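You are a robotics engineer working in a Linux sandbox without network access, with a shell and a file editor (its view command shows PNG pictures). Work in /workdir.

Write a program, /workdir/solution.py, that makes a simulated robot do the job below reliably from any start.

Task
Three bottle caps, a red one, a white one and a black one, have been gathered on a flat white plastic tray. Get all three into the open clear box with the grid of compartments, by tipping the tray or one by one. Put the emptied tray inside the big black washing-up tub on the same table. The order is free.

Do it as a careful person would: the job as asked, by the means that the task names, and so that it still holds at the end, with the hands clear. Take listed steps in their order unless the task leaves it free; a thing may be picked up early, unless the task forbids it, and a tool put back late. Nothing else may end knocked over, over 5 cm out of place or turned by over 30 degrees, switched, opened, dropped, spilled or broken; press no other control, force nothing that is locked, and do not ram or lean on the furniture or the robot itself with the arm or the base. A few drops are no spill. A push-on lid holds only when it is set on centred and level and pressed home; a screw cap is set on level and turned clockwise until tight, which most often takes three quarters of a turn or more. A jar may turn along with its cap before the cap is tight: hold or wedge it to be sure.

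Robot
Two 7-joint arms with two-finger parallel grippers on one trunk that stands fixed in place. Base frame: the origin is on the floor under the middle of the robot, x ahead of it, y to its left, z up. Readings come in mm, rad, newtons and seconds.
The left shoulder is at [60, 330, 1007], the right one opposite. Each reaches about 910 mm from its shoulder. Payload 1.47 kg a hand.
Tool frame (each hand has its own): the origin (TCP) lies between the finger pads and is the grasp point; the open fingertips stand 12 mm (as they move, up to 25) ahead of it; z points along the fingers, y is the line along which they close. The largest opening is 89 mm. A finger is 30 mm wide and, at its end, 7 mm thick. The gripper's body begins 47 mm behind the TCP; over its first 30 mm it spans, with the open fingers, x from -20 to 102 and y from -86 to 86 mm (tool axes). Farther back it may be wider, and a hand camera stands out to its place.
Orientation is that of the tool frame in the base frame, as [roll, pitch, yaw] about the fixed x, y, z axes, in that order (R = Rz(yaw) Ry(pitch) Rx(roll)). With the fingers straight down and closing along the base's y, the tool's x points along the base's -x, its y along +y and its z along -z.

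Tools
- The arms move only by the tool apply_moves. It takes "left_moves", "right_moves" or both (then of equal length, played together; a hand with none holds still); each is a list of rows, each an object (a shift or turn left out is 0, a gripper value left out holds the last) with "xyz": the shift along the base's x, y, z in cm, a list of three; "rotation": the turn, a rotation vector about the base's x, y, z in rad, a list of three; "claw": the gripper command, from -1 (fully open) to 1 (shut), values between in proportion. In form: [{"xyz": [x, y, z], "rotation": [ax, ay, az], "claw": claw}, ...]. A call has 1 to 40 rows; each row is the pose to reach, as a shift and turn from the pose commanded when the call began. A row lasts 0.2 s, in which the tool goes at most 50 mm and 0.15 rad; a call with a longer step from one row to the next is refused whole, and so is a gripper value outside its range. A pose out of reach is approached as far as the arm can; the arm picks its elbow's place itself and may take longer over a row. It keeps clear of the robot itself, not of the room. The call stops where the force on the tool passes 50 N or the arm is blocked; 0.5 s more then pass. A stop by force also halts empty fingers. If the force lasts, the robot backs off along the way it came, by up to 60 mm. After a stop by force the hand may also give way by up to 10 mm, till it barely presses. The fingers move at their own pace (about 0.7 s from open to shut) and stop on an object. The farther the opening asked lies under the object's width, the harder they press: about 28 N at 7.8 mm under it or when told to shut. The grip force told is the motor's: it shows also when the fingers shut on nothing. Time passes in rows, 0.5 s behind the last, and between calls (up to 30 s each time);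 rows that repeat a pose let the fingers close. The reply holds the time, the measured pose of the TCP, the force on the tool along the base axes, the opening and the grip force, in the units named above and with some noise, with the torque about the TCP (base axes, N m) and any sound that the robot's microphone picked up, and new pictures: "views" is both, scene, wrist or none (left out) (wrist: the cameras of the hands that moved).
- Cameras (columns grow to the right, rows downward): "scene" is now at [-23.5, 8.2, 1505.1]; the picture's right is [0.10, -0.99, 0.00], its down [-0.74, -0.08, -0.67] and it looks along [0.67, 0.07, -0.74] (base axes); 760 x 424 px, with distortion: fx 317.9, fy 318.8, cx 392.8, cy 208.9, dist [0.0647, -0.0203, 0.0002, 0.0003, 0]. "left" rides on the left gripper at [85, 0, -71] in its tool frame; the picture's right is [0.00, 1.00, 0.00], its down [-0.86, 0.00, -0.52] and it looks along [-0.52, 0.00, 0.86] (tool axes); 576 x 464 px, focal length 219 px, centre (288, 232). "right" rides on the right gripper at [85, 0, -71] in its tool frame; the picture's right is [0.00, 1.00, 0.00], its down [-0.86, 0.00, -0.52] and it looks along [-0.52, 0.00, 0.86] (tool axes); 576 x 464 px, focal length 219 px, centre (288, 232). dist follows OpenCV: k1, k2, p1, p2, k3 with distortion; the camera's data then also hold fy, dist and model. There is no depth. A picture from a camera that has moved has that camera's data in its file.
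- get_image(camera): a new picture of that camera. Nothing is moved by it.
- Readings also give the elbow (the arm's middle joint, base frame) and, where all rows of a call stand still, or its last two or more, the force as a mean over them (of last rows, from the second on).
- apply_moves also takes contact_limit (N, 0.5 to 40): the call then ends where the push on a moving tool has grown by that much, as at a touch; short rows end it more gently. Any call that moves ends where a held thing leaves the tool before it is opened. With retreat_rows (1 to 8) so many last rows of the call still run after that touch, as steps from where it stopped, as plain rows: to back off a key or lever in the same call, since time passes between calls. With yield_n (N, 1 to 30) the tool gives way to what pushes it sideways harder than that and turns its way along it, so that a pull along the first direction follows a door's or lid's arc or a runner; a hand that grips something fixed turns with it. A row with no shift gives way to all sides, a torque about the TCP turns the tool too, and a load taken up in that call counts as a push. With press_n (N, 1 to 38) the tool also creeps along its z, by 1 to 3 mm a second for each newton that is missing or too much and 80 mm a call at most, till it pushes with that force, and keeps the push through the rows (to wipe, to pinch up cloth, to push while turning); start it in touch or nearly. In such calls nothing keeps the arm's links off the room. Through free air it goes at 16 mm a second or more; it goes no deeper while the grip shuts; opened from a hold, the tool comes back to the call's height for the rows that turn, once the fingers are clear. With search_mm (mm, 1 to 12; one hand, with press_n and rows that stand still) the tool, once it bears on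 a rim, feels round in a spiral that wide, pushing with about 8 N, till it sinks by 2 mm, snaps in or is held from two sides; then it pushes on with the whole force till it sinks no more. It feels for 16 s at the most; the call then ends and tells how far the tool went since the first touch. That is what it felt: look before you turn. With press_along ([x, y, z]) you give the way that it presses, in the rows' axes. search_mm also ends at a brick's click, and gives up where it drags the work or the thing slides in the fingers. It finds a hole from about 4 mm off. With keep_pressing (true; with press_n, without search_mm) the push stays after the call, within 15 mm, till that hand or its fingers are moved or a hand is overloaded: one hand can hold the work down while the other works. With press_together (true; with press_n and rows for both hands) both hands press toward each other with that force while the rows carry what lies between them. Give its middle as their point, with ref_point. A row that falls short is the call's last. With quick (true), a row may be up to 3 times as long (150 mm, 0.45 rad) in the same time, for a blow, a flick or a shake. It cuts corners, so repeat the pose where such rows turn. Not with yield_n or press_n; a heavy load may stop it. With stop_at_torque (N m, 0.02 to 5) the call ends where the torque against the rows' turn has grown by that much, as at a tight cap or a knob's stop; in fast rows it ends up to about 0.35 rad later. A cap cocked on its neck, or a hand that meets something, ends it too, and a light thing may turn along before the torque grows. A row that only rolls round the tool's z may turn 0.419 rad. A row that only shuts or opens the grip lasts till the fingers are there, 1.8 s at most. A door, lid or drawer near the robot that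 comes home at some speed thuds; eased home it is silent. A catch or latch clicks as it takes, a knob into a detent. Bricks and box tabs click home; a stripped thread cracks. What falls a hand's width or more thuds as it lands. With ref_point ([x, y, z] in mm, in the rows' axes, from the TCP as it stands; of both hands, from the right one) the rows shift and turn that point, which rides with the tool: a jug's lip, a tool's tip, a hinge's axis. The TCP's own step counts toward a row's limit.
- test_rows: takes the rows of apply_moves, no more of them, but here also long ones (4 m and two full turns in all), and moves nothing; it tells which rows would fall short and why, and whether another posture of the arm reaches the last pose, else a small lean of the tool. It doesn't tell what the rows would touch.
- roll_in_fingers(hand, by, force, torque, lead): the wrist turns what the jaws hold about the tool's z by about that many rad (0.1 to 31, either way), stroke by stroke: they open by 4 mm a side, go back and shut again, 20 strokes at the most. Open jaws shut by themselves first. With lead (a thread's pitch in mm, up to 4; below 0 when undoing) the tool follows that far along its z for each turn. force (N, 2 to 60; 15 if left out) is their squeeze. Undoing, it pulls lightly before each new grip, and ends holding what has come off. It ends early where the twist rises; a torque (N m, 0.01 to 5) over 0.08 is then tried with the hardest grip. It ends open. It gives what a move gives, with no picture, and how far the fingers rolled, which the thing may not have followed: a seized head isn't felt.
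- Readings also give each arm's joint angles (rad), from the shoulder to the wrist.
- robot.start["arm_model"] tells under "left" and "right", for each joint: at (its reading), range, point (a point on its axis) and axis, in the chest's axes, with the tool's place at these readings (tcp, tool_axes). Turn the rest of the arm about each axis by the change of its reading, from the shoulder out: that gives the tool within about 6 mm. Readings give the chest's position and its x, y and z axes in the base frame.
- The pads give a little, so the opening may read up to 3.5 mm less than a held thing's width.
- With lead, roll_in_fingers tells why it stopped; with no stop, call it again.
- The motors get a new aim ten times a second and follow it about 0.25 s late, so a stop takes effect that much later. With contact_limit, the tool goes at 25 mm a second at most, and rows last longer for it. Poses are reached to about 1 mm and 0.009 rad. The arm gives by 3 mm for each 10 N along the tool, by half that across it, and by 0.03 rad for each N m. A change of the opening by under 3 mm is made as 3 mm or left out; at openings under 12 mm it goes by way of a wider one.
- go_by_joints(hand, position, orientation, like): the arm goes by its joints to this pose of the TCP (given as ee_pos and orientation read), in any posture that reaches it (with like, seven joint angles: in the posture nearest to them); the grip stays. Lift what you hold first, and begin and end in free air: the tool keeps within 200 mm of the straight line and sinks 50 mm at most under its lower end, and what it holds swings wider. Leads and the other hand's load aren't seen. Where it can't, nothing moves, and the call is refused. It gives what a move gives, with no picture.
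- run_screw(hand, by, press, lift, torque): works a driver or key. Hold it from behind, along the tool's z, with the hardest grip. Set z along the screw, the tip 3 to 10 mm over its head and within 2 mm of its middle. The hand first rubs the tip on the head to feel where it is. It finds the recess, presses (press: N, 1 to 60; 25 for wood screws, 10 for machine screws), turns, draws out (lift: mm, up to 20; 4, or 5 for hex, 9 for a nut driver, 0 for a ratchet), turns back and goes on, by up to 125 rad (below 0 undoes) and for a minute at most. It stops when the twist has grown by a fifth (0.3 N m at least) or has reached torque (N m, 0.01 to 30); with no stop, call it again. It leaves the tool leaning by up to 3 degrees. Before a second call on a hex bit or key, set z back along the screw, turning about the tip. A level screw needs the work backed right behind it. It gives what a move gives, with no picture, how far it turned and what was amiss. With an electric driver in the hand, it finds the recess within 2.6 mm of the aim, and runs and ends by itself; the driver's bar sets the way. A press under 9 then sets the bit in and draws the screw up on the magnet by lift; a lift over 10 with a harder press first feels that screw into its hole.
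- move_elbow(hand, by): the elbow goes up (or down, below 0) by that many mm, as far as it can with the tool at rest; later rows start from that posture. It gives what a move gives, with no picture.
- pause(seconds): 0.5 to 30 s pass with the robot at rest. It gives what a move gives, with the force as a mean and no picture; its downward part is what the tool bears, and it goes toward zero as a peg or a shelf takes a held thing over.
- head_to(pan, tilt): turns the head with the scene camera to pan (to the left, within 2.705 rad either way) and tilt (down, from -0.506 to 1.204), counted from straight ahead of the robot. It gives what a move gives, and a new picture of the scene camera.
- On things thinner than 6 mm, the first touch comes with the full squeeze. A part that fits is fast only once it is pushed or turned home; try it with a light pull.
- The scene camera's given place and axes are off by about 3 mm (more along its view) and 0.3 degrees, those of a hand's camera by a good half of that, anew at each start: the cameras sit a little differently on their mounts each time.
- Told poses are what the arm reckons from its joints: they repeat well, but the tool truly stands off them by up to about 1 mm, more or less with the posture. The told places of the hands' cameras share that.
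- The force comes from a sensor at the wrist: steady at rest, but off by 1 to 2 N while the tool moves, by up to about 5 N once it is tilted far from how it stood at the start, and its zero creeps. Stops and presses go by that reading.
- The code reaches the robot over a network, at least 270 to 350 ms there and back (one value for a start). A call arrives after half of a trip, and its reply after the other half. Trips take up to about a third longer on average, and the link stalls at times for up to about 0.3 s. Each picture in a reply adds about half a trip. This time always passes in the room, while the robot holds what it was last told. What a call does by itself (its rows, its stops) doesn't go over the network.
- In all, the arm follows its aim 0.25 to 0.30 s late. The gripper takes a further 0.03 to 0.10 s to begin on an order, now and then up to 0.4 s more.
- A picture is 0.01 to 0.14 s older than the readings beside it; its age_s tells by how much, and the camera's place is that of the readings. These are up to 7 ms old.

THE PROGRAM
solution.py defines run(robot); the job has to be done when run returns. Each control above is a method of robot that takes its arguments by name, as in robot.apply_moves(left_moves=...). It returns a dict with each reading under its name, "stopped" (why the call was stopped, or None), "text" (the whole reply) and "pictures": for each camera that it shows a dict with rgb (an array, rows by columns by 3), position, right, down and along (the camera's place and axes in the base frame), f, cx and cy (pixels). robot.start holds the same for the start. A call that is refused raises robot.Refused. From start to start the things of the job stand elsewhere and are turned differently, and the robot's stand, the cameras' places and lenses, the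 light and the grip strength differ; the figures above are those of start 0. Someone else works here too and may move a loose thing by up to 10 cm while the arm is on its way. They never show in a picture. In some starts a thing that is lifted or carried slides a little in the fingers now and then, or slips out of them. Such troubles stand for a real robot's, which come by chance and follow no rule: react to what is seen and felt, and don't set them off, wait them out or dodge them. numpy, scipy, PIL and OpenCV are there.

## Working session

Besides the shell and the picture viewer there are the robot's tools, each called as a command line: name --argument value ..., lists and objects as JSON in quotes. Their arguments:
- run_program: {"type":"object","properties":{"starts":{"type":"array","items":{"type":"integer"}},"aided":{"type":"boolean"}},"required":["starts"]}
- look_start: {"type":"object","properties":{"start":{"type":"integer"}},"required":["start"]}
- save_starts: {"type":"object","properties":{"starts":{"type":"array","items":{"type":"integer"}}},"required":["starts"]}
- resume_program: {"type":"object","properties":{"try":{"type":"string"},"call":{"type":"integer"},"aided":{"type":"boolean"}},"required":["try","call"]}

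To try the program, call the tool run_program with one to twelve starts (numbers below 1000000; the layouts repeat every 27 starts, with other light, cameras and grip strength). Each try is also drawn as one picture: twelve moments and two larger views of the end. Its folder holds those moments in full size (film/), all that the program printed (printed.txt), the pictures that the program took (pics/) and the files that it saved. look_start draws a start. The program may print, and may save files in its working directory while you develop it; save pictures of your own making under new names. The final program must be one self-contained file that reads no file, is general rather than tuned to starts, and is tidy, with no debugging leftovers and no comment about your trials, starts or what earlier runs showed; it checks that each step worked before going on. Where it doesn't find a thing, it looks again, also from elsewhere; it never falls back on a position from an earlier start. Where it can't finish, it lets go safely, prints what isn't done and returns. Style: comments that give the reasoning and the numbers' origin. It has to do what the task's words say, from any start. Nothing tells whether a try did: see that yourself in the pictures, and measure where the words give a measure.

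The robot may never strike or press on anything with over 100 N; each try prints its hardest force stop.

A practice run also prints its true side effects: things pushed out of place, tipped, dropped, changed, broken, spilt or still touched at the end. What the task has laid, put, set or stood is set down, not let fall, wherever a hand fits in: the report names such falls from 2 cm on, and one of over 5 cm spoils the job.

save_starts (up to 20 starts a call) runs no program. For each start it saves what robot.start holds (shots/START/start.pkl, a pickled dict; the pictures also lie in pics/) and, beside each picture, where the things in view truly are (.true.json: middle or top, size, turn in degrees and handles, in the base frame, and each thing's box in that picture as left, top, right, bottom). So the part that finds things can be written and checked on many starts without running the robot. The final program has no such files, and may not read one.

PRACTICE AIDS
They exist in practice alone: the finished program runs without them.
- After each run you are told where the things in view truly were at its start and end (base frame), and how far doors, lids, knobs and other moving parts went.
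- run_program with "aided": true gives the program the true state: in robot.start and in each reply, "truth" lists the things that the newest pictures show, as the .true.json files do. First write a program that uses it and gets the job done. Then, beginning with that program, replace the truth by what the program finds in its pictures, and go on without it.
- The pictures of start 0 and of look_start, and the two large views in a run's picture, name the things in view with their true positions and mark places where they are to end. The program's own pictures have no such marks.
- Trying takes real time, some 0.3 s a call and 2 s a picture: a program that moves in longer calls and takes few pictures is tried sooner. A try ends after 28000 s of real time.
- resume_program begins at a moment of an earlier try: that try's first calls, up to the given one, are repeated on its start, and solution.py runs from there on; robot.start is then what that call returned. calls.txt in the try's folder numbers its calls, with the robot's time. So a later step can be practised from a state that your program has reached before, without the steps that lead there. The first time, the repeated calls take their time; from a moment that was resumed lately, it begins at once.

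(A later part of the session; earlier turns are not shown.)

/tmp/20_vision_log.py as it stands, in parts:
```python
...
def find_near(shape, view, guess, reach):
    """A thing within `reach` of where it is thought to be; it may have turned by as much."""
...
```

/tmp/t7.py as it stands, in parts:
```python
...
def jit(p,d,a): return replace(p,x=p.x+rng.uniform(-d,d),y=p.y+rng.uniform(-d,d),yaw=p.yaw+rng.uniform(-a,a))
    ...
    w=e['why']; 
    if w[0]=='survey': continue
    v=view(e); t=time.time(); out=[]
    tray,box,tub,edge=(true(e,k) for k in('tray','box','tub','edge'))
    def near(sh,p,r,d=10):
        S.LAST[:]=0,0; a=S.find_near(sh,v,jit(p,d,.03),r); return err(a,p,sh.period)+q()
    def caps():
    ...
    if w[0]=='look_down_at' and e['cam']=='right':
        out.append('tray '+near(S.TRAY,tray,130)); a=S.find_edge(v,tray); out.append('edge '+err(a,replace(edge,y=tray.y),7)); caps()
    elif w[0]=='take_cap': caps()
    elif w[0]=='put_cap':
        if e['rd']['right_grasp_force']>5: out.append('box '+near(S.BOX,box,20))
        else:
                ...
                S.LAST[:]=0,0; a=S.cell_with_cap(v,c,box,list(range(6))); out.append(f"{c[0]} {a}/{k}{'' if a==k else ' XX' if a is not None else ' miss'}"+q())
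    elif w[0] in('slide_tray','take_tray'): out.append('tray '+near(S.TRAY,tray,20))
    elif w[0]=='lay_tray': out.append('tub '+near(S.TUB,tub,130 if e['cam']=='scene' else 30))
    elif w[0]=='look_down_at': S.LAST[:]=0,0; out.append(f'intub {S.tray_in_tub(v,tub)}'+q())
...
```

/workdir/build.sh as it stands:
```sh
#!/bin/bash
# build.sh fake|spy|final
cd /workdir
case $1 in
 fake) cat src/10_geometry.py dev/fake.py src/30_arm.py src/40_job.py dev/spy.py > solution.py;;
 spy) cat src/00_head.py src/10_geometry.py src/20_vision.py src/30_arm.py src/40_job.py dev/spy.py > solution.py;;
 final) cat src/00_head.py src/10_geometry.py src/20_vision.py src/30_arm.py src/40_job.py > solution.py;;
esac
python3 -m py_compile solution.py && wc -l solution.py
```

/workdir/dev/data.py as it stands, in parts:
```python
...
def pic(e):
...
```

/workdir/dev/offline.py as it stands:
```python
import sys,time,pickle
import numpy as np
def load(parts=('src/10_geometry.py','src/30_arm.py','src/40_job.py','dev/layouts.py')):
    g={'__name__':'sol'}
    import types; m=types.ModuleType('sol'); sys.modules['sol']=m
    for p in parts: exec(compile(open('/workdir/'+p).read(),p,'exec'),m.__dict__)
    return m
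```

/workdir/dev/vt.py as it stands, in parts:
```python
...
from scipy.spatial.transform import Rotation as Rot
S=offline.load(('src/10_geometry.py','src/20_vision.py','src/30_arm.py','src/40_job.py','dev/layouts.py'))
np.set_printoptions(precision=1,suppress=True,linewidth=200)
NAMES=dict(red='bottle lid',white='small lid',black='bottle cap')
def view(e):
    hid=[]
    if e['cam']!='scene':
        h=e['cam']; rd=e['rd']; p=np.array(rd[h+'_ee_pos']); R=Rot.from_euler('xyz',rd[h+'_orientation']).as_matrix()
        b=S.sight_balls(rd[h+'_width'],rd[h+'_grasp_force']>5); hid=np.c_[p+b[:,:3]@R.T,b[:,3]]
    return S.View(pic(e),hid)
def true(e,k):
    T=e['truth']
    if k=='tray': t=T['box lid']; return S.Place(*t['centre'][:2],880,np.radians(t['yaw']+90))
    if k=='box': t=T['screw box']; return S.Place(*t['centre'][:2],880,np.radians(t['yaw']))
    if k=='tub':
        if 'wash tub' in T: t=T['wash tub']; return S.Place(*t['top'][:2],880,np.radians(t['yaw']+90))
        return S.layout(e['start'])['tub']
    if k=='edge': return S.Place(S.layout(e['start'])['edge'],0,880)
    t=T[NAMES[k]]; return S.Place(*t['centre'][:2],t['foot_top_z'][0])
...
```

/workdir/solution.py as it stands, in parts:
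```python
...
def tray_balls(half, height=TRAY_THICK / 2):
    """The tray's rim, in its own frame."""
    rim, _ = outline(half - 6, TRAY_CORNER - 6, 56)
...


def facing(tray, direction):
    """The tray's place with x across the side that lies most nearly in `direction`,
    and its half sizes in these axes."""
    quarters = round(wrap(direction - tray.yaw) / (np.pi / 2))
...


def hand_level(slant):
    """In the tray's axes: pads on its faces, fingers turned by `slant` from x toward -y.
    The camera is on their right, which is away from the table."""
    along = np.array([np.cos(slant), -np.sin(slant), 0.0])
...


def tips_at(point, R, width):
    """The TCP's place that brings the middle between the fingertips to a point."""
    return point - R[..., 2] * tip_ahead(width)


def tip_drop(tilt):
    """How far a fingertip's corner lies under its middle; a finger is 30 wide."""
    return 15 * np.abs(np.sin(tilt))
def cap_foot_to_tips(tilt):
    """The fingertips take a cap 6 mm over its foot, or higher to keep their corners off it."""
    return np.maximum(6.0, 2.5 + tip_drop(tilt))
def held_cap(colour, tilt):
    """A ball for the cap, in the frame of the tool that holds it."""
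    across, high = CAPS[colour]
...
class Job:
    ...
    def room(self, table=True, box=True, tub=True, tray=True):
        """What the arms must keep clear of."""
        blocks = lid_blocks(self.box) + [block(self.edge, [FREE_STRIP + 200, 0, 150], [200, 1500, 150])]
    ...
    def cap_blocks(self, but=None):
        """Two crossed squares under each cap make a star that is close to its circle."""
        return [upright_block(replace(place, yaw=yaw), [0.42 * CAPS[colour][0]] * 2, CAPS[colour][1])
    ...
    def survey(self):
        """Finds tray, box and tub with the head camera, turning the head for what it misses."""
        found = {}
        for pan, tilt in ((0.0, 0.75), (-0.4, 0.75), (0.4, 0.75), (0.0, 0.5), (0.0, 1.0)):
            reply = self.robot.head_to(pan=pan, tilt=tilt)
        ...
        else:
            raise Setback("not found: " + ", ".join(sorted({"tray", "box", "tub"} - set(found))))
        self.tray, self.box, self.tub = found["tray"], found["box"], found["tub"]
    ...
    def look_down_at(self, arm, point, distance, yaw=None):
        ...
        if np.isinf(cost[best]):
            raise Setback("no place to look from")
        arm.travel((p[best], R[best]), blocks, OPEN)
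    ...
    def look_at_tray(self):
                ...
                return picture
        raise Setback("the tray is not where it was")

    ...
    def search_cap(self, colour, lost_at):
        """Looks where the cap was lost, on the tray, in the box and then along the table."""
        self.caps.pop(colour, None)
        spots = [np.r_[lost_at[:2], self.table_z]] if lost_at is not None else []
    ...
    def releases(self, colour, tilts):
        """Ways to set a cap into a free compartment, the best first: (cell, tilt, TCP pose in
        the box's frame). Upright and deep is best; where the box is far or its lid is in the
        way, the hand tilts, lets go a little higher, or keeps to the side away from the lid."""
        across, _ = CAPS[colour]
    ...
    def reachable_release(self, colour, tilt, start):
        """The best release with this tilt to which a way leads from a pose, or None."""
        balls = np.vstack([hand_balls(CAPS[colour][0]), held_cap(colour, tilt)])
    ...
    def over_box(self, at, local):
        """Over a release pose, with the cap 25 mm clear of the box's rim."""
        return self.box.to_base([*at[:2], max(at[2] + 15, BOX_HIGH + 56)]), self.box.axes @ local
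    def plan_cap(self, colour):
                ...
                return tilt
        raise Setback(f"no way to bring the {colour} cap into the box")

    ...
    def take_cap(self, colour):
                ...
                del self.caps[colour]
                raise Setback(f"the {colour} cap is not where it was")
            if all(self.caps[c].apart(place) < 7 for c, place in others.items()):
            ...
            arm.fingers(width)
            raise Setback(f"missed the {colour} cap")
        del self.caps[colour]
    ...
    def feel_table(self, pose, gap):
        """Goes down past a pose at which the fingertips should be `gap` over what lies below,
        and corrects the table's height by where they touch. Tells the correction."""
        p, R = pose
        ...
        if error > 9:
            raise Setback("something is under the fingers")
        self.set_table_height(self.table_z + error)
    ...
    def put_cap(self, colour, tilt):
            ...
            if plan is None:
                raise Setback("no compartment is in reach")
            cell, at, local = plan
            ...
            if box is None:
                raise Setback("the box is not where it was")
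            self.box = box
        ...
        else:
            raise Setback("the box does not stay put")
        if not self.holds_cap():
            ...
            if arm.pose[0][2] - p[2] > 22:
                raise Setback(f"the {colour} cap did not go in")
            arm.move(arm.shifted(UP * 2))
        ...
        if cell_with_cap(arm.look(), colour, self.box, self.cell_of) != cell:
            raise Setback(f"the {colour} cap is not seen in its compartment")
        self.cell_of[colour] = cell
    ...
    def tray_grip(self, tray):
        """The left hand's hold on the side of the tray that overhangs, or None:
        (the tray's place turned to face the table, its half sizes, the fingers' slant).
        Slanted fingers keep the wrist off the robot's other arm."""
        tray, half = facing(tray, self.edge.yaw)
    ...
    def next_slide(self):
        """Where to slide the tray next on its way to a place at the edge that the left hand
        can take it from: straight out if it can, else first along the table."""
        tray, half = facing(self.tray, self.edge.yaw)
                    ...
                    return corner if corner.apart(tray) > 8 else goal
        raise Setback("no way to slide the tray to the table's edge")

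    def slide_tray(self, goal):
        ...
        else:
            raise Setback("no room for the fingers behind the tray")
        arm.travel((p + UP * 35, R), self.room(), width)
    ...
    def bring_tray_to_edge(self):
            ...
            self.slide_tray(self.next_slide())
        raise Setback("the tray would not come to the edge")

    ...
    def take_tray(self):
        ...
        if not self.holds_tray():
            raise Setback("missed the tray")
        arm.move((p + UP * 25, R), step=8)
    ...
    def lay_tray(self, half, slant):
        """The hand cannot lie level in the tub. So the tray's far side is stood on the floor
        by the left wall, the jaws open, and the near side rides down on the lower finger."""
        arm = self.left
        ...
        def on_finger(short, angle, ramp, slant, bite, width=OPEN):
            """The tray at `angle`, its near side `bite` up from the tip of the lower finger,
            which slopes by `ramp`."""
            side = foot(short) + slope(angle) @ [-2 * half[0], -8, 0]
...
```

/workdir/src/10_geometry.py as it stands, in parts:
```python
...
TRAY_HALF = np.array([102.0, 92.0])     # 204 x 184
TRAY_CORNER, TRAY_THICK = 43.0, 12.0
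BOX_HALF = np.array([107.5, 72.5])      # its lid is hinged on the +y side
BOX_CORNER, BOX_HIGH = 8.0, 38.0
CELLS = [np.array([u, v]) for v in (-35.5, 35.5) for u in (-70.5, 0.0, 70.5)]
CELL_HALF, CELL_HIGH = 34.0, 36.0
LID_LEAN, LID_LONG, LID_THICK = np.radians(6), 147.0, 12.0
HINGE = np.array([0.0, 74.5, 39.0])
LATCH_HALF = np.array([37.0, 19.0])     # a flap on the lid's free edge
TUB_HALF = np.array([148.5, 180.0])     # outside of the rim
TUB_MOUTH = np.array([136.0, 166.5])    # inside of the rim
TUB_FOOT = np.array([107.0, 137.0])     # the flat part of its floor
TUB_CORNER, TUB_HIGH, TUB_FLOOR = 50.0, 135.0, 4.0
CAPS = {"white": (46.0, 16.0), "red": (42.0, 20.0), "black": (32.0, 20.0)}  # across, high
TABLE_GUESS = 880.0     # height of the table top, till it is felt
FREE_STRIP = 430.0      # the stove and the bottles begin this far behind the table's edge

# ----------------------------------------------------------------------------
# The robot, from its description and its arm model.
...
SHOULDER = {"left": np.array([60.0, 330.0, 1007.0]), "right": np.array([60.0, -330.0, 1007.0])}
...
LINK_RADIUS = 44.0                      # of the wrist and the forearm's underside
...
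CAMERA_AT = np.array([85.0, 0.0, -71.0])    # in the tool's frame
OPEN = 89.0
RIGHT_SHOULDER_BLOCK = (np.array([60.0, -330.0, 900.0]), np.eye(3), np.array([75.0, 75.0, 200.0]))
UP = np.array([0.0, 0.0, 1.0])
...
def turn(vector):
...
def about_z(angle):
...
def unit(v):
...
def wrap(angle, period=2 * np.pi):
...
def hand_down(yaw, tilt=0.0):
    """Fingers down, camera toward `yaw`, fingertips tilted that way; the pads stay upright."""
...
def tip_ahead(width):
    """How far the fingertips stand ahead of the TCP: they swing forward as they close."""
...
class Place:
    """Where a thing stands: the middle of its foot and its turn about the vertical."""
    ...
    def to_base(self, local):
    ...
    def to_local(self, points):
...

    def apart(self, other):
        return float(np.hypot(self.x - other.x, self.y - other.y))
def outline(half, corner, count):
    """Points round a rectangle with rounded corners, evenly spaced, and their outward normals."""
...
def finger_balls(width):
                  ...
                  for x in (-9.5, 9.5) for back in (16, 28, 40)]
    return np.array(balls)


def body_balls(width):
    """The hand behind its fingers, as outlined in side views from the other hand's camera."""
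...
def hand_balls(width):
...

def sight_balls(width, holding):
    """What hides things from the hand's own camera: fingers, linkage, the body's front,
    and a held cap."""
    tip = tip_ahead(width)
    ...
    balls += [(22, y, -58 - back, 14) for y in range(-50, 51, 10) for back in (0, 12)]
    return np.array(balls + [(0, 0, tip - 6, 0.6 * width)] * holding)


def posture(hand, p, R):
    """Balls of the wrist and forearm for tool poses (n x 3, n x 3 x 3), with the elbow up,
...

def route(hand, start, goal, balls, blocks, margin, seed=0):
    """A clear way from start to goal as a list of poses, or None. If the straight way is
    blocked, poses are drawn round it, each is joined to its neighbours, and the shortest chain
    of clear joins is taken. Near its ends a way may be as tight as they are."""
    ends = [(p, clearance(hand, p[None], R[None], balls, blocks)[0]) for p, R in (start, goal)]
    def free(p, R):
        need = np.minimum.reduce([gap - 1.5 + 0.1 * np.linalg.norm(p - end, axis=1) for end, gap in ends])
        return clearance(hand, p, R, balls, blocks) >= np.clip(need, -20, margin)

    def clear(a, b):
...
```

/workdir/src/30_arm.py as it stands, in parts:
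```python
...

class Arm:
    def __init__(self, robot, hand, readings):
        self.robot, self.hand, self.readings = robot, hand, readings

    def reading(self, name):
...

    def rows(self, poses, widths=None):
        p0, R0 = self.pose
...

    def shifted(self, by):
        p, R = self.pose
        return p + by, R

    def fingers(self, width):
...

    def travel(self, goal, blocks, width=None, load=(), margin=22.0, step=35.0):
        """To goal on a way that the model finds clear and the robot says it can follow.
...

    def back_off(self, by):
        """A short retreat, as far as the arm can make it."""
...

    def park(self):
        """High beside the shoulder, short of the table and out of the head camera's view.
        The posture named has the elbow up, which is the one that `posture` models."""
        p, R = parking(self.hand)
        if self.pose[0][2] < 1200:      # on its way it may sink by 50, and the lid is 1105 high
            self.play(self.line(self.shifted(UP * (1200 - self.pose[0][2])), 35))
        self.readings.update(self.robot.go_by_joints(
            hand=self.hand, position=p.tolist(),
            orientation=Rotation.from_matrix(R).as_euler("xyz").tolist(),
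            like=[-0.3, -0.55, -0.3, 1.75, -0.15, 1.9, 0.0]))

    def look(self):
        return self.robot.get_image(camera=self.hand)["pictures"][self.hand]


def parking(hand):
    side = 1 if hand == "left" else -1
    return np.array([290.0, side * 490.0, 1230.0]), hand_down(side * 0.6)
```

```bash
cd /workdir && sed -n 203,226p src/40_job.py && cat > src/00_head.py <<'EOF'
"""Puts three bottle caps from a tray into a compartment box, then the tray into a tub.

The right hand takes the caps one by one and sets each into a compartment of its own.
The tray is too flat and too wide to be gripped where it lies, so the right hand slides
it part way over the table's edge. There the left hand takes it by its faces, carries
it over the table and lets it down in the tub. Each step looks before it acts and
checks afterwards; after a setback the hands are made safe and the robot looks again.
"""
EOF
python3 - <<'EOF'
s=open('src/10_geometry.py').read()
s=s.replace("CELLS = [np.array([u, v]) for v in (-35.5, 35.5) for u in (-70.5, 0.0, 70.5)]\nCELL_HALF, CELL_HIGH = 34.0, 36.0",
 "CELLS = np.array([[u, v] for v in (-35.5, 35.0) for u in (-70.0, 0.0, 70.0)])    # its compartments\nCELL_HALF, CELL_HIGH = 33.5, 35.0")
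s=s.replace("FREE_STRIP = 430.0      # the stove and the bottles begin this far behind the table's edge\n",
"FREE_STRIP = 430.0      # the stove and the bottles begin this far behind the table's edge\nMOVED = 110.0           # someone may move a loose thing by 100\n")
s=s.replace('''def route(hand, start, goal, balls, blocks, margin, seed=0):
    """A clear way from start to goal as a list of poses, or None. If the straight way is
    blocked, poses are drawn round it, each is joined to its neighbours, and the shortest chain
    of clear joins is taken. Near its ends a way may be as tight as they are."""''',
'''def route(hand, start, goal, balls, blocks, margin, allowed=None, seed=0):
    """A clear way from start to goal as a list of poses, or None. If the straight way is
    blocked, poses are drawn round it, each is joined to its neighbours, and the shortest chain
    of clear joins is taken. Near its ends a way may be as tight as they are.
    `allowed` is a further test that the poses have to pass."""''')
s=s.replace('''        return clearance(hand, p, R, balls, blocks) >= np.clip(need, -20, margin)
''','''        roomy = clearance(hand, p, R, balls, blocks) >= np.clip(need, -20, margin)
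        return roomy & allowed(p, R) if allowed else roomy
''')
s=s.replace('''def sight_balls(width, holding):
    """What hides things from the hand's own camera: fingers, linkage, the body's front,
    and a held cap."""''','''def sight_balls(width):
    """What hides things from the hand's own camera: fingers, linkage and the body's front."""''')
s=s.replace("    return np.array(balls + [(0, 0, tip - 6, 0.6 * width)] * holding)\n","    return np.array(balls)\n")
open('src/10_geometry.py','w').write(s)
EOF
cat > src/20_vision.py <<'EOF'


# ----------------------------------------------------------------------------
# Seeing. There is no depth, but every thing has a known shape and stands on a
# known plane. So its outline is projected into the picture for many places,
# and the place wins at which the picture's edges run along that outline.
# ----------------------------------------------------------------------------
class View:
    """A picture with its camera. `hidden` are balls that block the sight, such as the fingers;
    `shift` corrects the camera's told place."""

    def __init__(self, picture, hidden=(), shift=0.0):
        self.picture = picture
        self.eye = np.array(picture["position"], float) + shift
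        self.axes = np.c_[picture["right"], picture["down"], picture["along"]]
        # Logarithms turn exposure and shade into offsets; the 8 drowns the grain in the dark.
        red, green, blue = np.log(picture["rgb"].astype(np.float32) + 8).transpose(2, 0, 1)
        light = (red + green + blue) / 3
        self.layers = {"light": light, "dark": -light, "red": red - (green + blue) / 2,
                       "green": green - (red + blue) / 2}
        self.open = np.zeros(light.shape, np.float32)
        self.open[3:-3, 3:-3] = 1
        for ball in hidden:
            depth = (ball[:3] - self.eye) @ self.axes[:, 2]
            if depth > ball[3]:
                middle = tuple(int(v) for v in self.pixels(ball[:3]))
                cv2.circle(self.open, middle, int(picture["f"] * ball[3] / depth) + 3, 0, -1)
        self.slopes = {}

    def pixels(self, points):
        x, y, depth = np.moveaxis((points - self.eye) @ self.axes, -1, 0)
        x, y = x / np.maximum(depth, 1), y / np.maximum(depth, 1)
        k1, k2, p1, p2, k3 = self.picture.get("dist", np.zeros(5))
        r = np.minimum(x * x + y * y, 3)    # far outside the picture the lens model folds back
        gain = 1 + r * (k1 + r * (k2 + r * k3))
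        x, y = (x * gain + 2 * p1 * x * y + p2 * (r + 2 * x * x),
                y * gain + 2 * p2 * x * y + p1 * (r + 2 * y * y))
        f = self.picture["f"]
        return np.clip(np.stack([self.picture["cx"] + f * x,
                                 self.picture["cy"] + self.picture.get("fy", f) * y], -1), -9999, 9999)

    @staticmethod
    def read(image, pixels):
        flat = pixels.reshape(-1, 2).astype(np.float32)
        rows = np.resize(flat, (len(flat) // 512 + 1, 512, 2))      # remap takes no long rows
        values = cv2.remap(image, rows, None, cv2.INTER_LINEAR).reshape(-1, *image.shape[2:])
        return values[:len(flat)].reshape(pixels.shape[:-1] + image.shape[2:])

    def shows(self, points):
        return self.read(self.open, self.pixels(points)) > 0.9

    def level(self, layer, points):
        """A layer's value at points; nan where they are hidden."""
        return np.where(self.shows(points), self.read(self.layers[layer], self.pixels(points)), np.nan)

    def slope(self, layer, blur):
        """The layer's gradient, scaled so that a sharp step of 1 gives 1."""
        if (layer, blur) not in self.slopes:
            down, right = np.gradient(cv2.GaussianBlur(self.layers[layer], (0, 0), blur))
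            self.slopes[layer, blur] = np.dstack([right, down]) * np.float32(2.5 * blur)
        return self.slopes[layer, blur]

    def blur_for(self, step, point):
        """The blur, in pixels, that lets a search in steps of `step` mm miss nothing."""
        size = 0.6 * step * self.picture["f"] / np.linalg.norm(point - self.eye)
        return 2.0 ** np.round(np.log2(max(size, 1)))


def slab(half, corner, high, count, origin=(0, 0, 0), axes=np.eye(3), foot=None, without=None):
    """The upper and the lower rim of a slab with rounded corners, as rows of (point, way along
    the rim, normal of the face, normal of the side). `without` is a side to leave out."""
    top, normal = outline(np.array(half, float), corner, count)
    base = top if foot is None else top * [*(foot / half), 1]
    side = unit(normal * high - UP * np.sum((top - base) * normal, axis=1, keepdims=True))
    rims = np.concatenate([np.stack([points, np.cross(face, normal), face + 0 * normal, side], axis=1)
                           for points, face in ((top + UP * high, UP), (base, -UP))])
    if without is not None:
        rims = rims[rims[:, 3] @ without < 0.9]
    rims = rims @ axes.T
    rims[:, 0] += origin
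    return rims


@dataclass(frozen=True)
class Shape:
    rims: np.ndarray
    layer: str              # it stands out from its surroundings in this layer
    period: float           # the turn after which it looks the same; 0 if it is round
    least: float            # the mean agreement that it takes to be believed
    faint: float = 0.12     # edges with a smaller step count for less

    @property
    def radius(self):
        return np.linalg.norm(self.rims[:, 0, :2], axis=1).max()

    def agreement(self, view, places, blur, faint=None):
        """For places (n x 4), how well the picture's edges follow the outline: the sum over its
        points of -1 to 1, the number of points that show, and the number it has."""
        points, along, face, side = self.rims.transpose(1, 0, 2)
        axes = turn(places[:, 3:] * UP)
        eye = np.einsum("ni,nij->nj", view.eye - places[:, :3], axes)
        # A rim lies on the outline where just one of the two surfaces that meet in it shows.
        sense = (np.sign(eye @ face.T - np.sum(face * points, axis=1))
                 - np.sign(eye @ side.T - np.sum(side * points, axis=1))) / 2
        which, k = np.nonzero(sense)
        at = places[which, :3] + np.einsum("nij,nj->ni", axes[which], points[k])
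        pixels = view.pixels(at)
        way = unit(view.pixels(at + np.einsum("nij,nj->ni", axes[which], along[k])) - pixels)
        slope = view.read(view.slope(self.layer, blur), pixels)
        inward = sense[which, k] * (slope[:, 0] * way[:, 1] - slope[:, 1] * way[:, 0])
        fit = inward / np.sqrt(np.sum(slope ** 2, axis=1) + (faint or self.faint) ** 2)
        shown = view.read(view.open, pixels)
        return [np.bincount(which, weights, len(places)) for weights in (fit * shown, shown, None)]

    def score(self, view, places, blur):
        """A point that shows and does not agree speaks against a place; a hidden one is silent."""
        parts = [self.agreement(view, places[k:k + 4000], blur) for k in range(0, len(places), 4000)]
        return np.concatenate([fit - 0.25 * shown for fit, shown, _ in parts])

    def settle(self, view, place, step):
        """Climbs to the nearest best place, in ever smaller steps and with ever less blur."""
        swings = (0, -1 / self.radius, 1 / self.radius) if self.period else (0,)
        moves = np.array(list(product((0, -1, 1), (0, -1, 1), (0,), swings)))
        for _ in range(60):
            # Strong edges must not level off here, or the peak would be flat.
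            fit, _, _ = self.agreement(view, place + step * moves, view.blur_for(step, place[:3]), 0.8)
            best = np.argmax(fit)
            place, step = place + step * moves[best], step if best else step / 2
            if step < 0.3:
                break
        return place

    def peaks(self, view, places, step):
        """The eight best of places that lie `step` apart, no two of them next to each other."""
        score = self.score(view, places, view.blur_for(step, places[:, :3].mean(axis=0)))
        for _ in range(8):
            if np.isfinite(score.max()):
                peak = places[np.argmax(score)]
                swing = np.abs(wrap(places[:, 3] - peak[3], self.period or 1)) * self.radius
                score[np.maximum(np.linalg.norm(places[:, :2] - peak[:2], axis=1), swing) < 2.5 * step] = -np.inf
                yield self.settle(view, peak, step / 2)

    def best(self, view, places, share, accept=lambda place: True):
        """(score, place) of the best of these exact places. The place is None if none is to
        be believed; for that, at least `share` of its outline has to show."""
        best = 0.0, None
        for place in places:
            (fit,), (shown,), (count,) = self.agreement(view, place[None], view.blur_for(2.5, place[:3]))
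            score = (fit - 0.4 * shown) / count
            if DEBUG: print('   ', place.round(1), round(fit / max(shown, 1), 2), round(shown / count, 2), round(score, 3), accept(Place(*place)))  #DEV
            if shown > share * count and fit > self.least * shown and score > best[0] and accept(Place(*place)):
                best = score, Place(*place)
                LAST[:] = fit / shown, shown / count  #DEV
        return best


DEBUG = False  #DEV
LAST = [0, 0]  #DEV
# Shapes are as large as they look, which for tray and caps is up to 2 mm off what the fingers feel.
TRAY = Shape(slab(TRAY_HALF + 1.7, TRAY_CORNER - 2.5, TRAY_THICK, 64), "light", np.pi, 0.6)
LID_AXES = turn([np.pi / 2 - LID_LEAN, 0.0, 0.0])   # its y runs up the lid, its z toward the box
BOX = Shape(np.concatenate([
    slab(BOX_HALF, BOX_CORNER, BOX_HIGH, 72, foot=BOX_HALF - [2, 1], without=[0, 1, 0]),
    slab([BOX_HALF[0], LID_LONG / 2], BOX_CORNER, LID_THICK, 48, axes=LID_AXES, without=[0, -1, 0],
         origin=HINGE + LID_AXES @ [0, LID_LONG / 2, -LID_THICK]),
    slab(LATCH_HALF, 2, 2, 16, axes=LID_AXES, without=[0, -1, 0],
         origin=HINGE + LID_AXES @ [0, LID_LONG + LATCH_HALF[1], 7])]), "light", 2 * np.pi, 0.45)
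# From near by, the partitions show as well. A compartment is a slab's upper rim turned inside out.
BOX_NEAR = replace(BOX, rims=np.concatenate([BOX.rims] + [
    slab([CELL_HALF] * 2, 2, CELL_HIGH, 16, origin=[*cell, 0])[:16] * [[1], [-1], [1], [-1]]
    for cell in CELLS]))
# The tub's glossy rim is as bright as the table, so it is the dark mouth inside it that shows.
TUB = Shape(np.concatenate([
    slab(TUB_MOUTH, TUB_CORNER, TUB_HIGH + 3, 80, foot=TUB_FOOT - [0, 4]),
    slab(TUB_MOUTH, TUB_CORNER, 0.1, 60, origin=UP * (TUB_HIGH + 3))]), "dark", np.pi, 0.5)
CAP_LOOKS = {"white": (22.0, 16.0, "light"), "red": (19.0, 22.0, "red"), "black": (15.5, 20.0, "dark")}


def cap_shapes(colour):
    """A cap that stands either way up and one on its side, each with the height of its middle."""
    radius, high, layer = CAP_LOOKS[colour]
    on_side = slab([radius] * 2, radius, high, 32, [0, high / 2, CAPS[colour][0] / 2], turn([np.pi / 2, 0, 0]))
    return [(Shape(slab([radius] * 2, radius, high, 32), layer, 0, 0.65), 0.75 * high),
            (Shape(on_side, layer, np.pi, 0.75), radius)]


def grid(xs, ys, z, yaws=(0.0,)):
    return np.stack(np.meshgrid(xs, ys, z, yaws, indexing="ij"), axis=-1).reshape(-1, 4)


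def span(middle, reach, step):
    return middle + step * np.arange(-(reach // step), reach // step + 1)


def turned(shape, spots, step):
    """Each of the spots (n x 3) with every turn of the shape, its rim going by `step`."""
    yaws = np.arange(0, shape.period, step / shape.radius) if shape.period else [0.0]
    return np.vstack([np.c_[spots, np.full(len(spots), yaw)] for yaw in yaws])


def within(place, half, points, margin=0.0):
    return np.all(np.abs(place.to_local(points)[..., :2]) < half + margin, axis=-1)


def find_things(view, z, found):
    """Adds what a picture of the whole table shows of tray, box and tub to those found."""
    step = 12.0
    spots = grid(np.arange(380, 1000, step), np.arange(-750, 750, step), z)[:, :3]
    spots = spots[view.shows(spots)]
    smooth = view.read(cv2.medianBlur(view.layers["light"], 5), view.pixels(spots))
    table = np.median(smooth)       # most of that region is table top
    found = dict(found)
    for name, shape, likely in (("tray", TRAY, smooth > table + 0.3), ("box", BOX, smooth > table + 0.15),
                                ("tub", TUB, smooth < table - 0.5)):
        for other in found.values():
            likely &= np.linalg.norm(spots - other.origin, axis=1) > 150
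        if name not in found and likely.any():
            _, place = shape.best(view, shape.peaks(view, turned(shape, spots[likely], 1.5 * step), step), 0.6)
            if place:
                found[name] = place
    return found


def find_again(shape, view, last, share=0.3):
    """A thing that is where it was last seen or has been moved from there; None if not seen."""
    step = 12.0
    places = grid(span(last.x, MOVED, step), span(last.y, MOVED, step), last.z,
                  span(last.yaw, 0.6, step / shape.radius))
    unmoved = shape.settle(view, np.r_[last.origin, last.yaw], 4.0)
    score, place = shape.best(view, [unmoved], share)
    # That it was moved has to be shown by a third of its outline, and by a clear lead.
    other_score, other = shape.best(view, shape.peaks(view, places, step), max(share, 0.33))
    return other if other_score > 1.1 * score else place


def looks_like(colour, view, middles):
    """Whether the colour round these points (n x 3) is the cap's, judged against a ring outside it."""
    ring = outline(np.ones(2), 1.0, 8)[0] * CAPS[colour][0]
    inner, outer = (view.pixels(middles[:, None] + size * ring) for size in (0.15, 0.85))
    redness, light, around = (np.median(view.read(view.layers[layer], pixels), axis=1)
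                              for layer, pixels in (("red", inner), ("light", inner), ("light", outer)))
    # Red caps read 0.6 to 1.1 in redness, all else under 0.25. White is never much darker than
    # what lies round it, and the grey compartments that it could be taken for are in shade.
    right = {"red": redness > 0.4, "black": (redness < 0.3) & (light < around - 0.35),
             "white": (redness < 0.3) & (light > around - 0.25)}[colour]
    return right & view.shows(middles)


def find_white_top(view, spots):
    """On the tray the white cap has no outline of one sign. But its top is an even disc, 41 mm
    across, and all round it the light changes one way or the other: at the bevel, in its shadow."""
    soft = cv2.GaussianBlur(view.layers["light"], (0, 0), 0.8)
    rings = np.array([12, 17, 21, 22.5, 24])[:, None, None] * outline(np.ones(2), 1.0, 24)[0]

    def rimmed(tops):
        pixels = view.pixels(tops[:, None, None] + rings)
        light, shown = view.read(soft, pixels), view.read(view.open, pixels).min(axis=1) > 0.9
        count = np.maximum(shown.sum(axis=1), 16)       # a third of it may be hidden
        rough = np.sqrt(np.sum(shown * (light[:, 1] - light[:, 0]) ** 2, axis=1) / count)
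        change = np.abs(light[:, 2:] - light[:, 1:2]).max(axis=1)
        return np.sum(shown * change ** 2 / (change ** 2 + (0.005 + 2 * rough[:, None]) ** 2), axis=1) / count

    top = UP * CAPS["white"][1]
    tops = spots[looks_like("white", view, spots + top)] + top
    for keep, step in ((300, 1.5), (10, 0.5)):
        if not len(tops):
            return None
        tops = tops[np.argsort(-rimmed(tops))[:keep]]
        tops = (tops[:, None] + grid(span(0, step, step), span(0, step, step), 0)[:, :3]).reshape(-1, 3)
    score = rimmed(tops)
    LAST[:] = score.max(), 9  #DEV
    # The cap scores 0.85 or more, corners of the tray and of the box up to 0.78.
    return Place(*(tops[np.argmax(score)] - top)) if score.max() > 0.81 else None


def find_cap(view, colour, spots):
    """A cap at one of the spots (n x 3, about 4 mm apart), or None."""
    if colour == "white" and (cap := find_white_top(view, spots)):
        return cap
    found = [(0.0, None)]
    for shape, middle in cap_shapes(colour):
        def coloured(place):
            return looks_like(colour, view, (place.origin + UP * middle)[None])[0]

        likely = spots[looks_like(colour, view, spots + UP * middle)]
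        if len(likely):
            found.append(shape.best(view, shape.peaks(view, turned(shape, likely, 8), 4.0), 0.45, coloured))
    return max(found, key=lambda pair: pair[0])[1]


def table_spots(view, tray, box, tub, edge):
    """Where a cap can stand within 330 mm of the camera's foot: on the tray or the free table."""
    spots = grid(span(view.eye[0], 330, 4), span(view.eye[1], 330, 4), edge.z)[:, :3]
    deep = edge.to_local(spots)[:, 0]
    on_tray = within(tray, TRAY_HALF, spots)
    spots[on_tray, 2] += TRAY_THICK
    return spots[(on_tray | (deep > 0)) & (deep < FREE_STRIP - 20) & ~within(box, BOX_HALF, spots, 10)
                 & ~within(tub, TUB_FOOT, spots, 20)]


def cell_with_cap(view, colour, box, cells):
    """The one of these compartments in which the cap lies, or None. Screws lie 4 to 8 mm
    over the table there, and the cap's middle cannot come closer to a wall than its radius."""
    play = CELL_HALF - CAPS[colour][0] / 2 + 5
    spots = np.vstack([grid(span(u, play, 3), span(v, play, 3), 7.0)[:, :3] for u, v in CELLS[cells]])
    cap = find_cap(view, colour, box.to_base(spots))
    if cap is None:
        return None
    off = np.abs(CELLS[cells] - box.to_local(cap.origin)[:2]).max(axis=1)
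    return cells[np.argmin(off)] if off.min() < play + 5 else None


def find_edge(view, tray):
    """The table's front edge in a picture from above, as a place whose x points into the table:
    the line across which the colour changes all along it. Bands 4 to 16 mm to either side are
    compared, so that the thin gaps between the planks do not count."""
    along = np.r_[-300:-125:8, 125:300:8]       # left and right of the tray, which may cover it

    def change(places, depths):
        axes = turn(places[:, 3:] * UP)
        line = places[:, None, :3] + along[:, None] * axes[:, None, :, 1]
        inside, outside = (line[:, :, None] + side * np.array(depths)[:, None] * axes[:, None, None, :, 0]
                           for side in (1, -1))
        steps = [np.median(view.level(layer, outside), axis=2) - np.median(view.level(layer, inside), axis=2)
                 for layer in ("light", "green")]
        size = np.hypot(steps[0], 4 * steps[1])     # the ground is greener; hue steps are small
        size = size / np.hypot(size, 0.35)
        return np.nansum(size, axis=1), np.isfinite(size).sum(axis=1)

    places = grid(np.arange(tray.x - 300, tray.x, 4), tray.y, tray.z, np.radians(np.arange(-20, 21, 1.0)))
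    total, shown = change(places, [4, 10, 16])
    best = np.argmax(total - 0.4 * shown)
    if shown[best] < 12 or total[best] < 0.5 * shown[best]:
        return None
    x, _, _, yaw = places[best]
    places = grid(span(x, 8, 0.5), tray.y, tray.z, span(yaw, 0.03, 0.004))
    return Place(*places[np.argmax(change(places, [1.5])[0])])


def tray_in_tub(view, tub):
    """In the tub's shade the tray is grey, but still well lighter than the black floor."""
    spots = tub.to_base(grid(span(0, 40, 8), span(0, 70, 8), TUB_FLOOR)[:, :3])
    _, tray = TRAY.best(view, TRAY.peaks(view, turned(TRAY, spots, 12), 8.0), 0.3,
                        lambda place: within(tub, TUB_FOOT - 45, place.origin))
    return tray is not None
EOF
```

```text
        cost = (np.degrees(np.abs(tilt)) + 1.2 * higher + 1.5 * aside + 3 * np.maximum(0, 24 - gap)
                + 5 * np.abs(np.sin(2 * yaw)) + 2 * roll_of("right", p, R))
        for k in np.argsort(cost):
            if gap[k] > 10:
                yield int(cell[k]), tilt[k], (at[k], local[k])

    def grasp(self, colour, tilt):
        """The best way to take a cap with the hand so tilted: (TCP pose, opening), or None."""
        cap, across = self.caps[colour], CAPS[colour][0]
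        R = np.array([hand_down(yaw, tilt) for yaw in np.radians(np.arange(0, 360, 7.5))])
        tips = cap.origin + UP * cap_foot_to_tips(tilt)
        for spare in (22, 14, 8):
            width = across + spare
            p = tips_at(tips, R, across)
            things = self.room(table=False, tray=False)
            gap = np.minimum.reduce([
                clearance("right", p, R, hand_balls(width), things),
                clearance("right", p + UP * HOVER, R, hand_balls(width), things),
                clearance("right", p, R, body_balls(width), self.room()) + 4,
                clearance("right", p, R, hand_balls(width), self.cap_blocks(but=colour)) + 9])
            best = np.argmax(np.minimum(gap, 22) - 3 * roll_of("right", p, R))
            if gap[best] > 12:
                return (p[best], R[best]), width
        return None
```

```bash
cd /workdir && cp src/40_job.py /tmp/40_job_old.py && cp src/30_arm.py /tmp/30_arm_old.py && python3 - <<'EOF'
s=open('src/10_geometry.py').read()
s=s.replace('''    def apart(self, other):''','''    def shifted(self, by):
        return Place(*(self.origin + by), self.yaw)

    def apart(self, other):''')
open('src/10_geometry.py','w').write(s)

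s=open('src/30_arm.py').read()
s=s.replace('''class Arm:
    def __init__(self, robot, hand, readings):
        self.robot, self.hand, self.readings = robot, hand, readings
''','''@dataclass(frozen=True)
class Hold:
    """What a hand has taken, and how to put it back."""
    balls: np.ndarray       # the thing, in the tool's frame
    pose: tuple             # where it was taken
    opening: float          # of the fingers before that
    away: np.ndarray        # the shift that takes the open hand clear of it


class Arm:
    def __init__(self, robot, hand, readings):
        self.robot, self.hand, self.readings = robot, hand, readings
        self.hold = None
''')
s=s.replace('''    def rows(self, poses''','''    @property
    def gripping(self):
        """Empty fingers shut fully, or they reach the opening asked and their force falls away.
        The thinnest thing to hold is the tray, with 12 mm."""
        return self.width > 7 and self.reading("grasp_force") > 5

    @property
    def load(self):
        return self.hold.balls if self.hold and self.gripping else np.empty((0, 4))

    def in_base(self, balls):
        p, R = self.pose
        return np.c_[p + balls[:, :3] @ R.T, balls[:, 3]]

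    def bulk(self):
        """Hand, load, wrist and forearm as balls in the base frame."""
        p, R = self.pose
        links = posture(self.hand, p[None], R[None])[0][0]
        return np.vstack([self.in_base(np.vstack([hand_balls(self.width), self.load])),
                          np.c_[links, np.full(len(links), LINK_RADIUS + 8)]])

    def rows(self, poses''')
a=s.index("    def travel("); b=s.index("    def back_off")
s=s[:a]+'''    def travel(self, goal, blocks, width=None, margin=22.0, step=35.0, allowed=None):
        """To goal on a way that the model finds clear and the robot says it can follow.
        The fingers go to `width` before it if that makes the hand slimmer, else after it."""
        if width is not None and width < self.width - 3:
            self.fingers(width)
        balls = np.vstack([hand_balls(self.width), self.load])
        for seed in range(4):
            way = route(self.hand, self.pose, goal, balls, blocks, margin - 2 * seed, allowed, seed)
            if way and self.can_follow(way):
                break
        else:
            raise Setback(f"no clear way for the {self.hand} hand")
        for pose in way:
            self.move(pose, step)
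        if width is not None and width > self.width + 3:
            self.fingers(width)

'''+s[b:]
a=s.index("    def park("); b=s.index("def parking")
s=s[:a]+'''    def park(self):
        """Into the parking pose from any posture, ending with the elbow up, which is what
        `posture` models. Tells whether the robot could do it."""
        p, R = parking(self.hand)
        if self.pose[0][2] < 1200:      # on its way it may sink by 50, and the lid is 1105 high
            self.play(self.line(self.shifted(UP * (1200 - self.pose[0][2])), 35))
        try:
            self.readings.update(self.robot.go_by_joints(
                hand=self.hand, position=p.tolist(),
                orientation=Rotation.from_matrix(R).as_euler("xyz").tolist(),
                like=[-0.3, -0.55, -0.3, 1.75, -0.15, 1.9, 0.0]))
        except self.robot.Refused:
            return False
        return True

    def look(self):
        """The load's balls fit it closely; a wider margin also hides its corners."""
        picture = self.robot.get_image(camera=self.hand)["pictures"][self.hand]
        return View(picture, self.in_base(np.vstack([sight_balls(self.width), self.load * [1, 1, 1, 1.5]])))


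'''+s[b:]
s=s.replace('''def parking(hand):
''','''def parking(hand):
    """High beside the shoulder, short of the table and out of the head camera's view."""
''')
open('src/30_arm.py','w').write(s)
EOF
cat > src/40_job.py <<'EOF'


# ----------------------------------------------------------------------------
# The job
# ----------------------------------------------------------------------------
HOVER = 58.0            # over a grasp: the fingertips are then well above any cap
TILTS = np.radians(np.arange(-20, 41, 4))   # of the hand that holds a cap
OVERHANG = 58.0         # of the tray: 37 under a slanted finger, the rest keeps it off the table
GRIP_AT = np.array([10.0, -15.0])   # the TCP from the middle of the tray's near side
BITE = 30.0             # how far the fingertips then reach in from that side
STEEP = np.radians(50)  # the tray goes into the tub so steeply that the hand stays over the rim


def tray_balls(half):
    """The tray's rim, in its own frame."""
    rim, _ = outline(half - 6, TRAY_CORNER - 6, 56)
    return np.c_[rim + UP * TRAY_THICK / 2, np.full(len(rim), 8.0)]


def facing(tray, direction):
    """The tray's place with x across the side that lies most nearly in `direction`,
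    and its half sizes in these axes."""
    quarters = round(wrap(direction - tray.yaw) / (np.pi / 2))
    half = TRAY_HALF[::-1] if quarters % 2 else TRAY_HALF
    return replace(tray, yaw=wrap(tray.yaw + quarters * np.pi / 2)), half


def grip_point(half):
    """Where the TCP lies in the frame of the tray that it holds."""
    return np.array([GRIP_AT[0] - half[0], GRIP_AT[1], TRAY_THICK / 2])


def hand_level(slant):
    """In the tray's axes: pads on its faces, fingers turned by `slant` from x toward -y.
    The camera is on their right, which is away from the table."""
    along = np.array([np.cos(slant), -np.sin(slant), 0.0])
    return np.c_[np.cross(-UP, along), -UP, along]


def tips_at(point, R, width):
    """The TCP's place that brings the middle between the fingertips to a point."""
    return point - R[..., 2] * tip_ahead(width)


def tip_drop(tilt):
    """How far a fingertip's corner lies under its middle; a finger is 30 wide."""
    return 15 * np.abs(np.sin(tilt))


def cap_foot_to_tips(tilt):
    """The fingertips take a cap 6 mm over its foot, or higher to keep their corners off it."""
    return np.maximum(6.0, 2.5 + tip_drop(tilt))


def held_cap(colour, tilt):
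    """A ball for the cap, in the frame of the tool that holds it."""
    across, high = CAPS[colour]
    middle = hand_down(0, tilt)[2] * (high / 2 - cap_foot_to_tips(tilt)) + UP * tip_ahead(across)
    return np.array([[*middle, 0.4 * across]])


class Job:
    def __init__(self, robot):
        self.robot = robot
        self.readings = dict(robot.start)
        self.left = Arm(robot, "left", self.readings)
        self.right = Arm(robot, "right", self.readings)
        self.tray = self.box = self.tub = self.edge = None
        self.edge_seen = False
        self.table_z, self.table_felt = TABLE_GUESS, False
        self.head_shift = np.zeros(3)   # the head camera's error, as the hand camera shows it
        self.caps = {}          # colour -> Place, of those seen outside the box
        self.cell_of = {}       # colour -> compartment, of those seen in the box
        self.tray_done = False

    # ---------------------------------------------------------------- the room
    def room(self, table=True, box=True, tray=True):
        """What the arms must keep clear of."""
        blocks = lid_blocks(self.box) + [block(self.edge, [FREE_STRIP + 200, 0, 150], [200, 1500, 150]),
                                         upright_block(self.tub, TUB_HALF, TUB_HIGH)]
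        if table:
            blocks.append(block(self.edge, [450, 0, -75], [450, 1500, 75]))
        if box:
            blocks.append(upright_block(self.box, BOX_HALF, BOX_HIGH))
        if tray:
            blocks.append(upright_block(self.tray, TRAY_HALF, TRAY_THICK))
        return blocks

    def cap_blocks(self, but=None):
        """Two crossed squares under each cap make a star that is close to its circle."""
        return [upright_block(replace(place, yaw=yaw), [0.42 * CAPS[colour][0]] * 2, CAPS[colour][1])
                for colour, place in self.caps.items() if colour != but for yaw in (0, np.pi / 4)]

    def over_table(self, load, start):
        """A test for poses: the load's middle stays over the table, so that it cannot fall
        to the floor. It may be as near to the edge as it is at the start."""
        def deep(p, R):
            return self.edge.to_local(p + R @ load[:, :3].mean(axis=0))[..., 0]

        least = min(60.0, deep(*start) - 3)
        return lambda p, R: deep(p, R) > least

    def carry(self, arm, goal):
        """Slower than an empty hand; the wide tray gets more room, as it may shift in the fingers."""
        if arm is self.left:
            blocks, margin = self.room(tray=False) + [RIGHT_SHOULDER_BLOCK], 28
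        else:
            blocks, margin = self.room() + self.cap_blocks(), 22
        if arm.gripping:
            arm.travel(goal, blocks, margin=margin, step=25, allowed=self.over_table(arm.load, arm.pose))
        if not arm.gripping:
            raise Setback(f"the {arm.hand} hand has lost its load")

    def let_go(self, arm):
        """Sets what a hand still holds down where it was taken, or else under the hand."""
        if arm.hold and arm.gripping:
            p, R = arm.hold.pose
            try:
                self.carry(arm, (p + UP * 25, R))
            except Setback as why:
                print(why)
            if arm.gripping:
                arm.feel(arm.shifted(UP * (p[2] - 15 - arm.pose[0][2])), force=3, step=3)
            arm.fingers(arm.hold.opening)
            arm.back_off(arm.hold.away)
        arm.hold = None

    def withdraw(self, arm):
        """To the parking pose: round the things if their places are known, else over them."""
        if self.edge:
            try:
                return arm.travel(parking(arm.hand), self.room() + self.cap_blocks())
            except Setback as why:
                print(why)
        arm.park()

    def set_table_height(self, z):
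        rise, self.table_z = UP * (z - self.table_z), z
        self.tray, self.box, self.tub, self.edge = (
            place.shifted(rise) for place in (self.tray, self.box, self.tub, self.edge))
        self.caps = {colour: place.shifted(rise) for colour, place in self.caps.items()}

    def feel_table(self, pose, gap):
        """Goes down past a pose at which the fingertips should be `gap` over what lies below,
        and corrects the table's height by where they touch. Tells the correction."""
        p, R = pose
        if not self.right.feel((p - UP * (gap + 9), R), force=3):
            return 0.0
        error = self.right.pose[0][2] - (p[2] - gap)
        if error > 8:
            raise Setback("something is under the fingers")
        self.set_table_height(self.table_z + error)
        self.table_felt = True
        return error

    # ---------------------------------------------------------------- looking
    def head_view(self, picture=None):
        picture = picture or self.robot.get_image(camera="scene")["pictures"]["scene"]
        return View(picture, np.vstack([self.left.bulk(), self.right.bulk()]), self.head_shift)

    def survey(self):
        """Finds tray, box and tub with the head camera, turning the head for what it misses.
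        Then the hand camera, which is more exact, looks at the tray; the head's error there is
        much the same all over the table. Gives that view."""
        found = {}
        for pan, tilt in ((0.0, 0.75), (-0.4, 0.75), (0.4, 0.75), (0.0, 0.5), (0.0, 1.0)):
            self.readings.update(self.robot.head_to(pan=pan, tilt=tilt))
            found = find_things(self.head_view(self.readings["pictures"]["scene"]), self.table_z, found)
            if len(found) == 3:
                break
        if (pan, tilt) != (0.0, 0.75):
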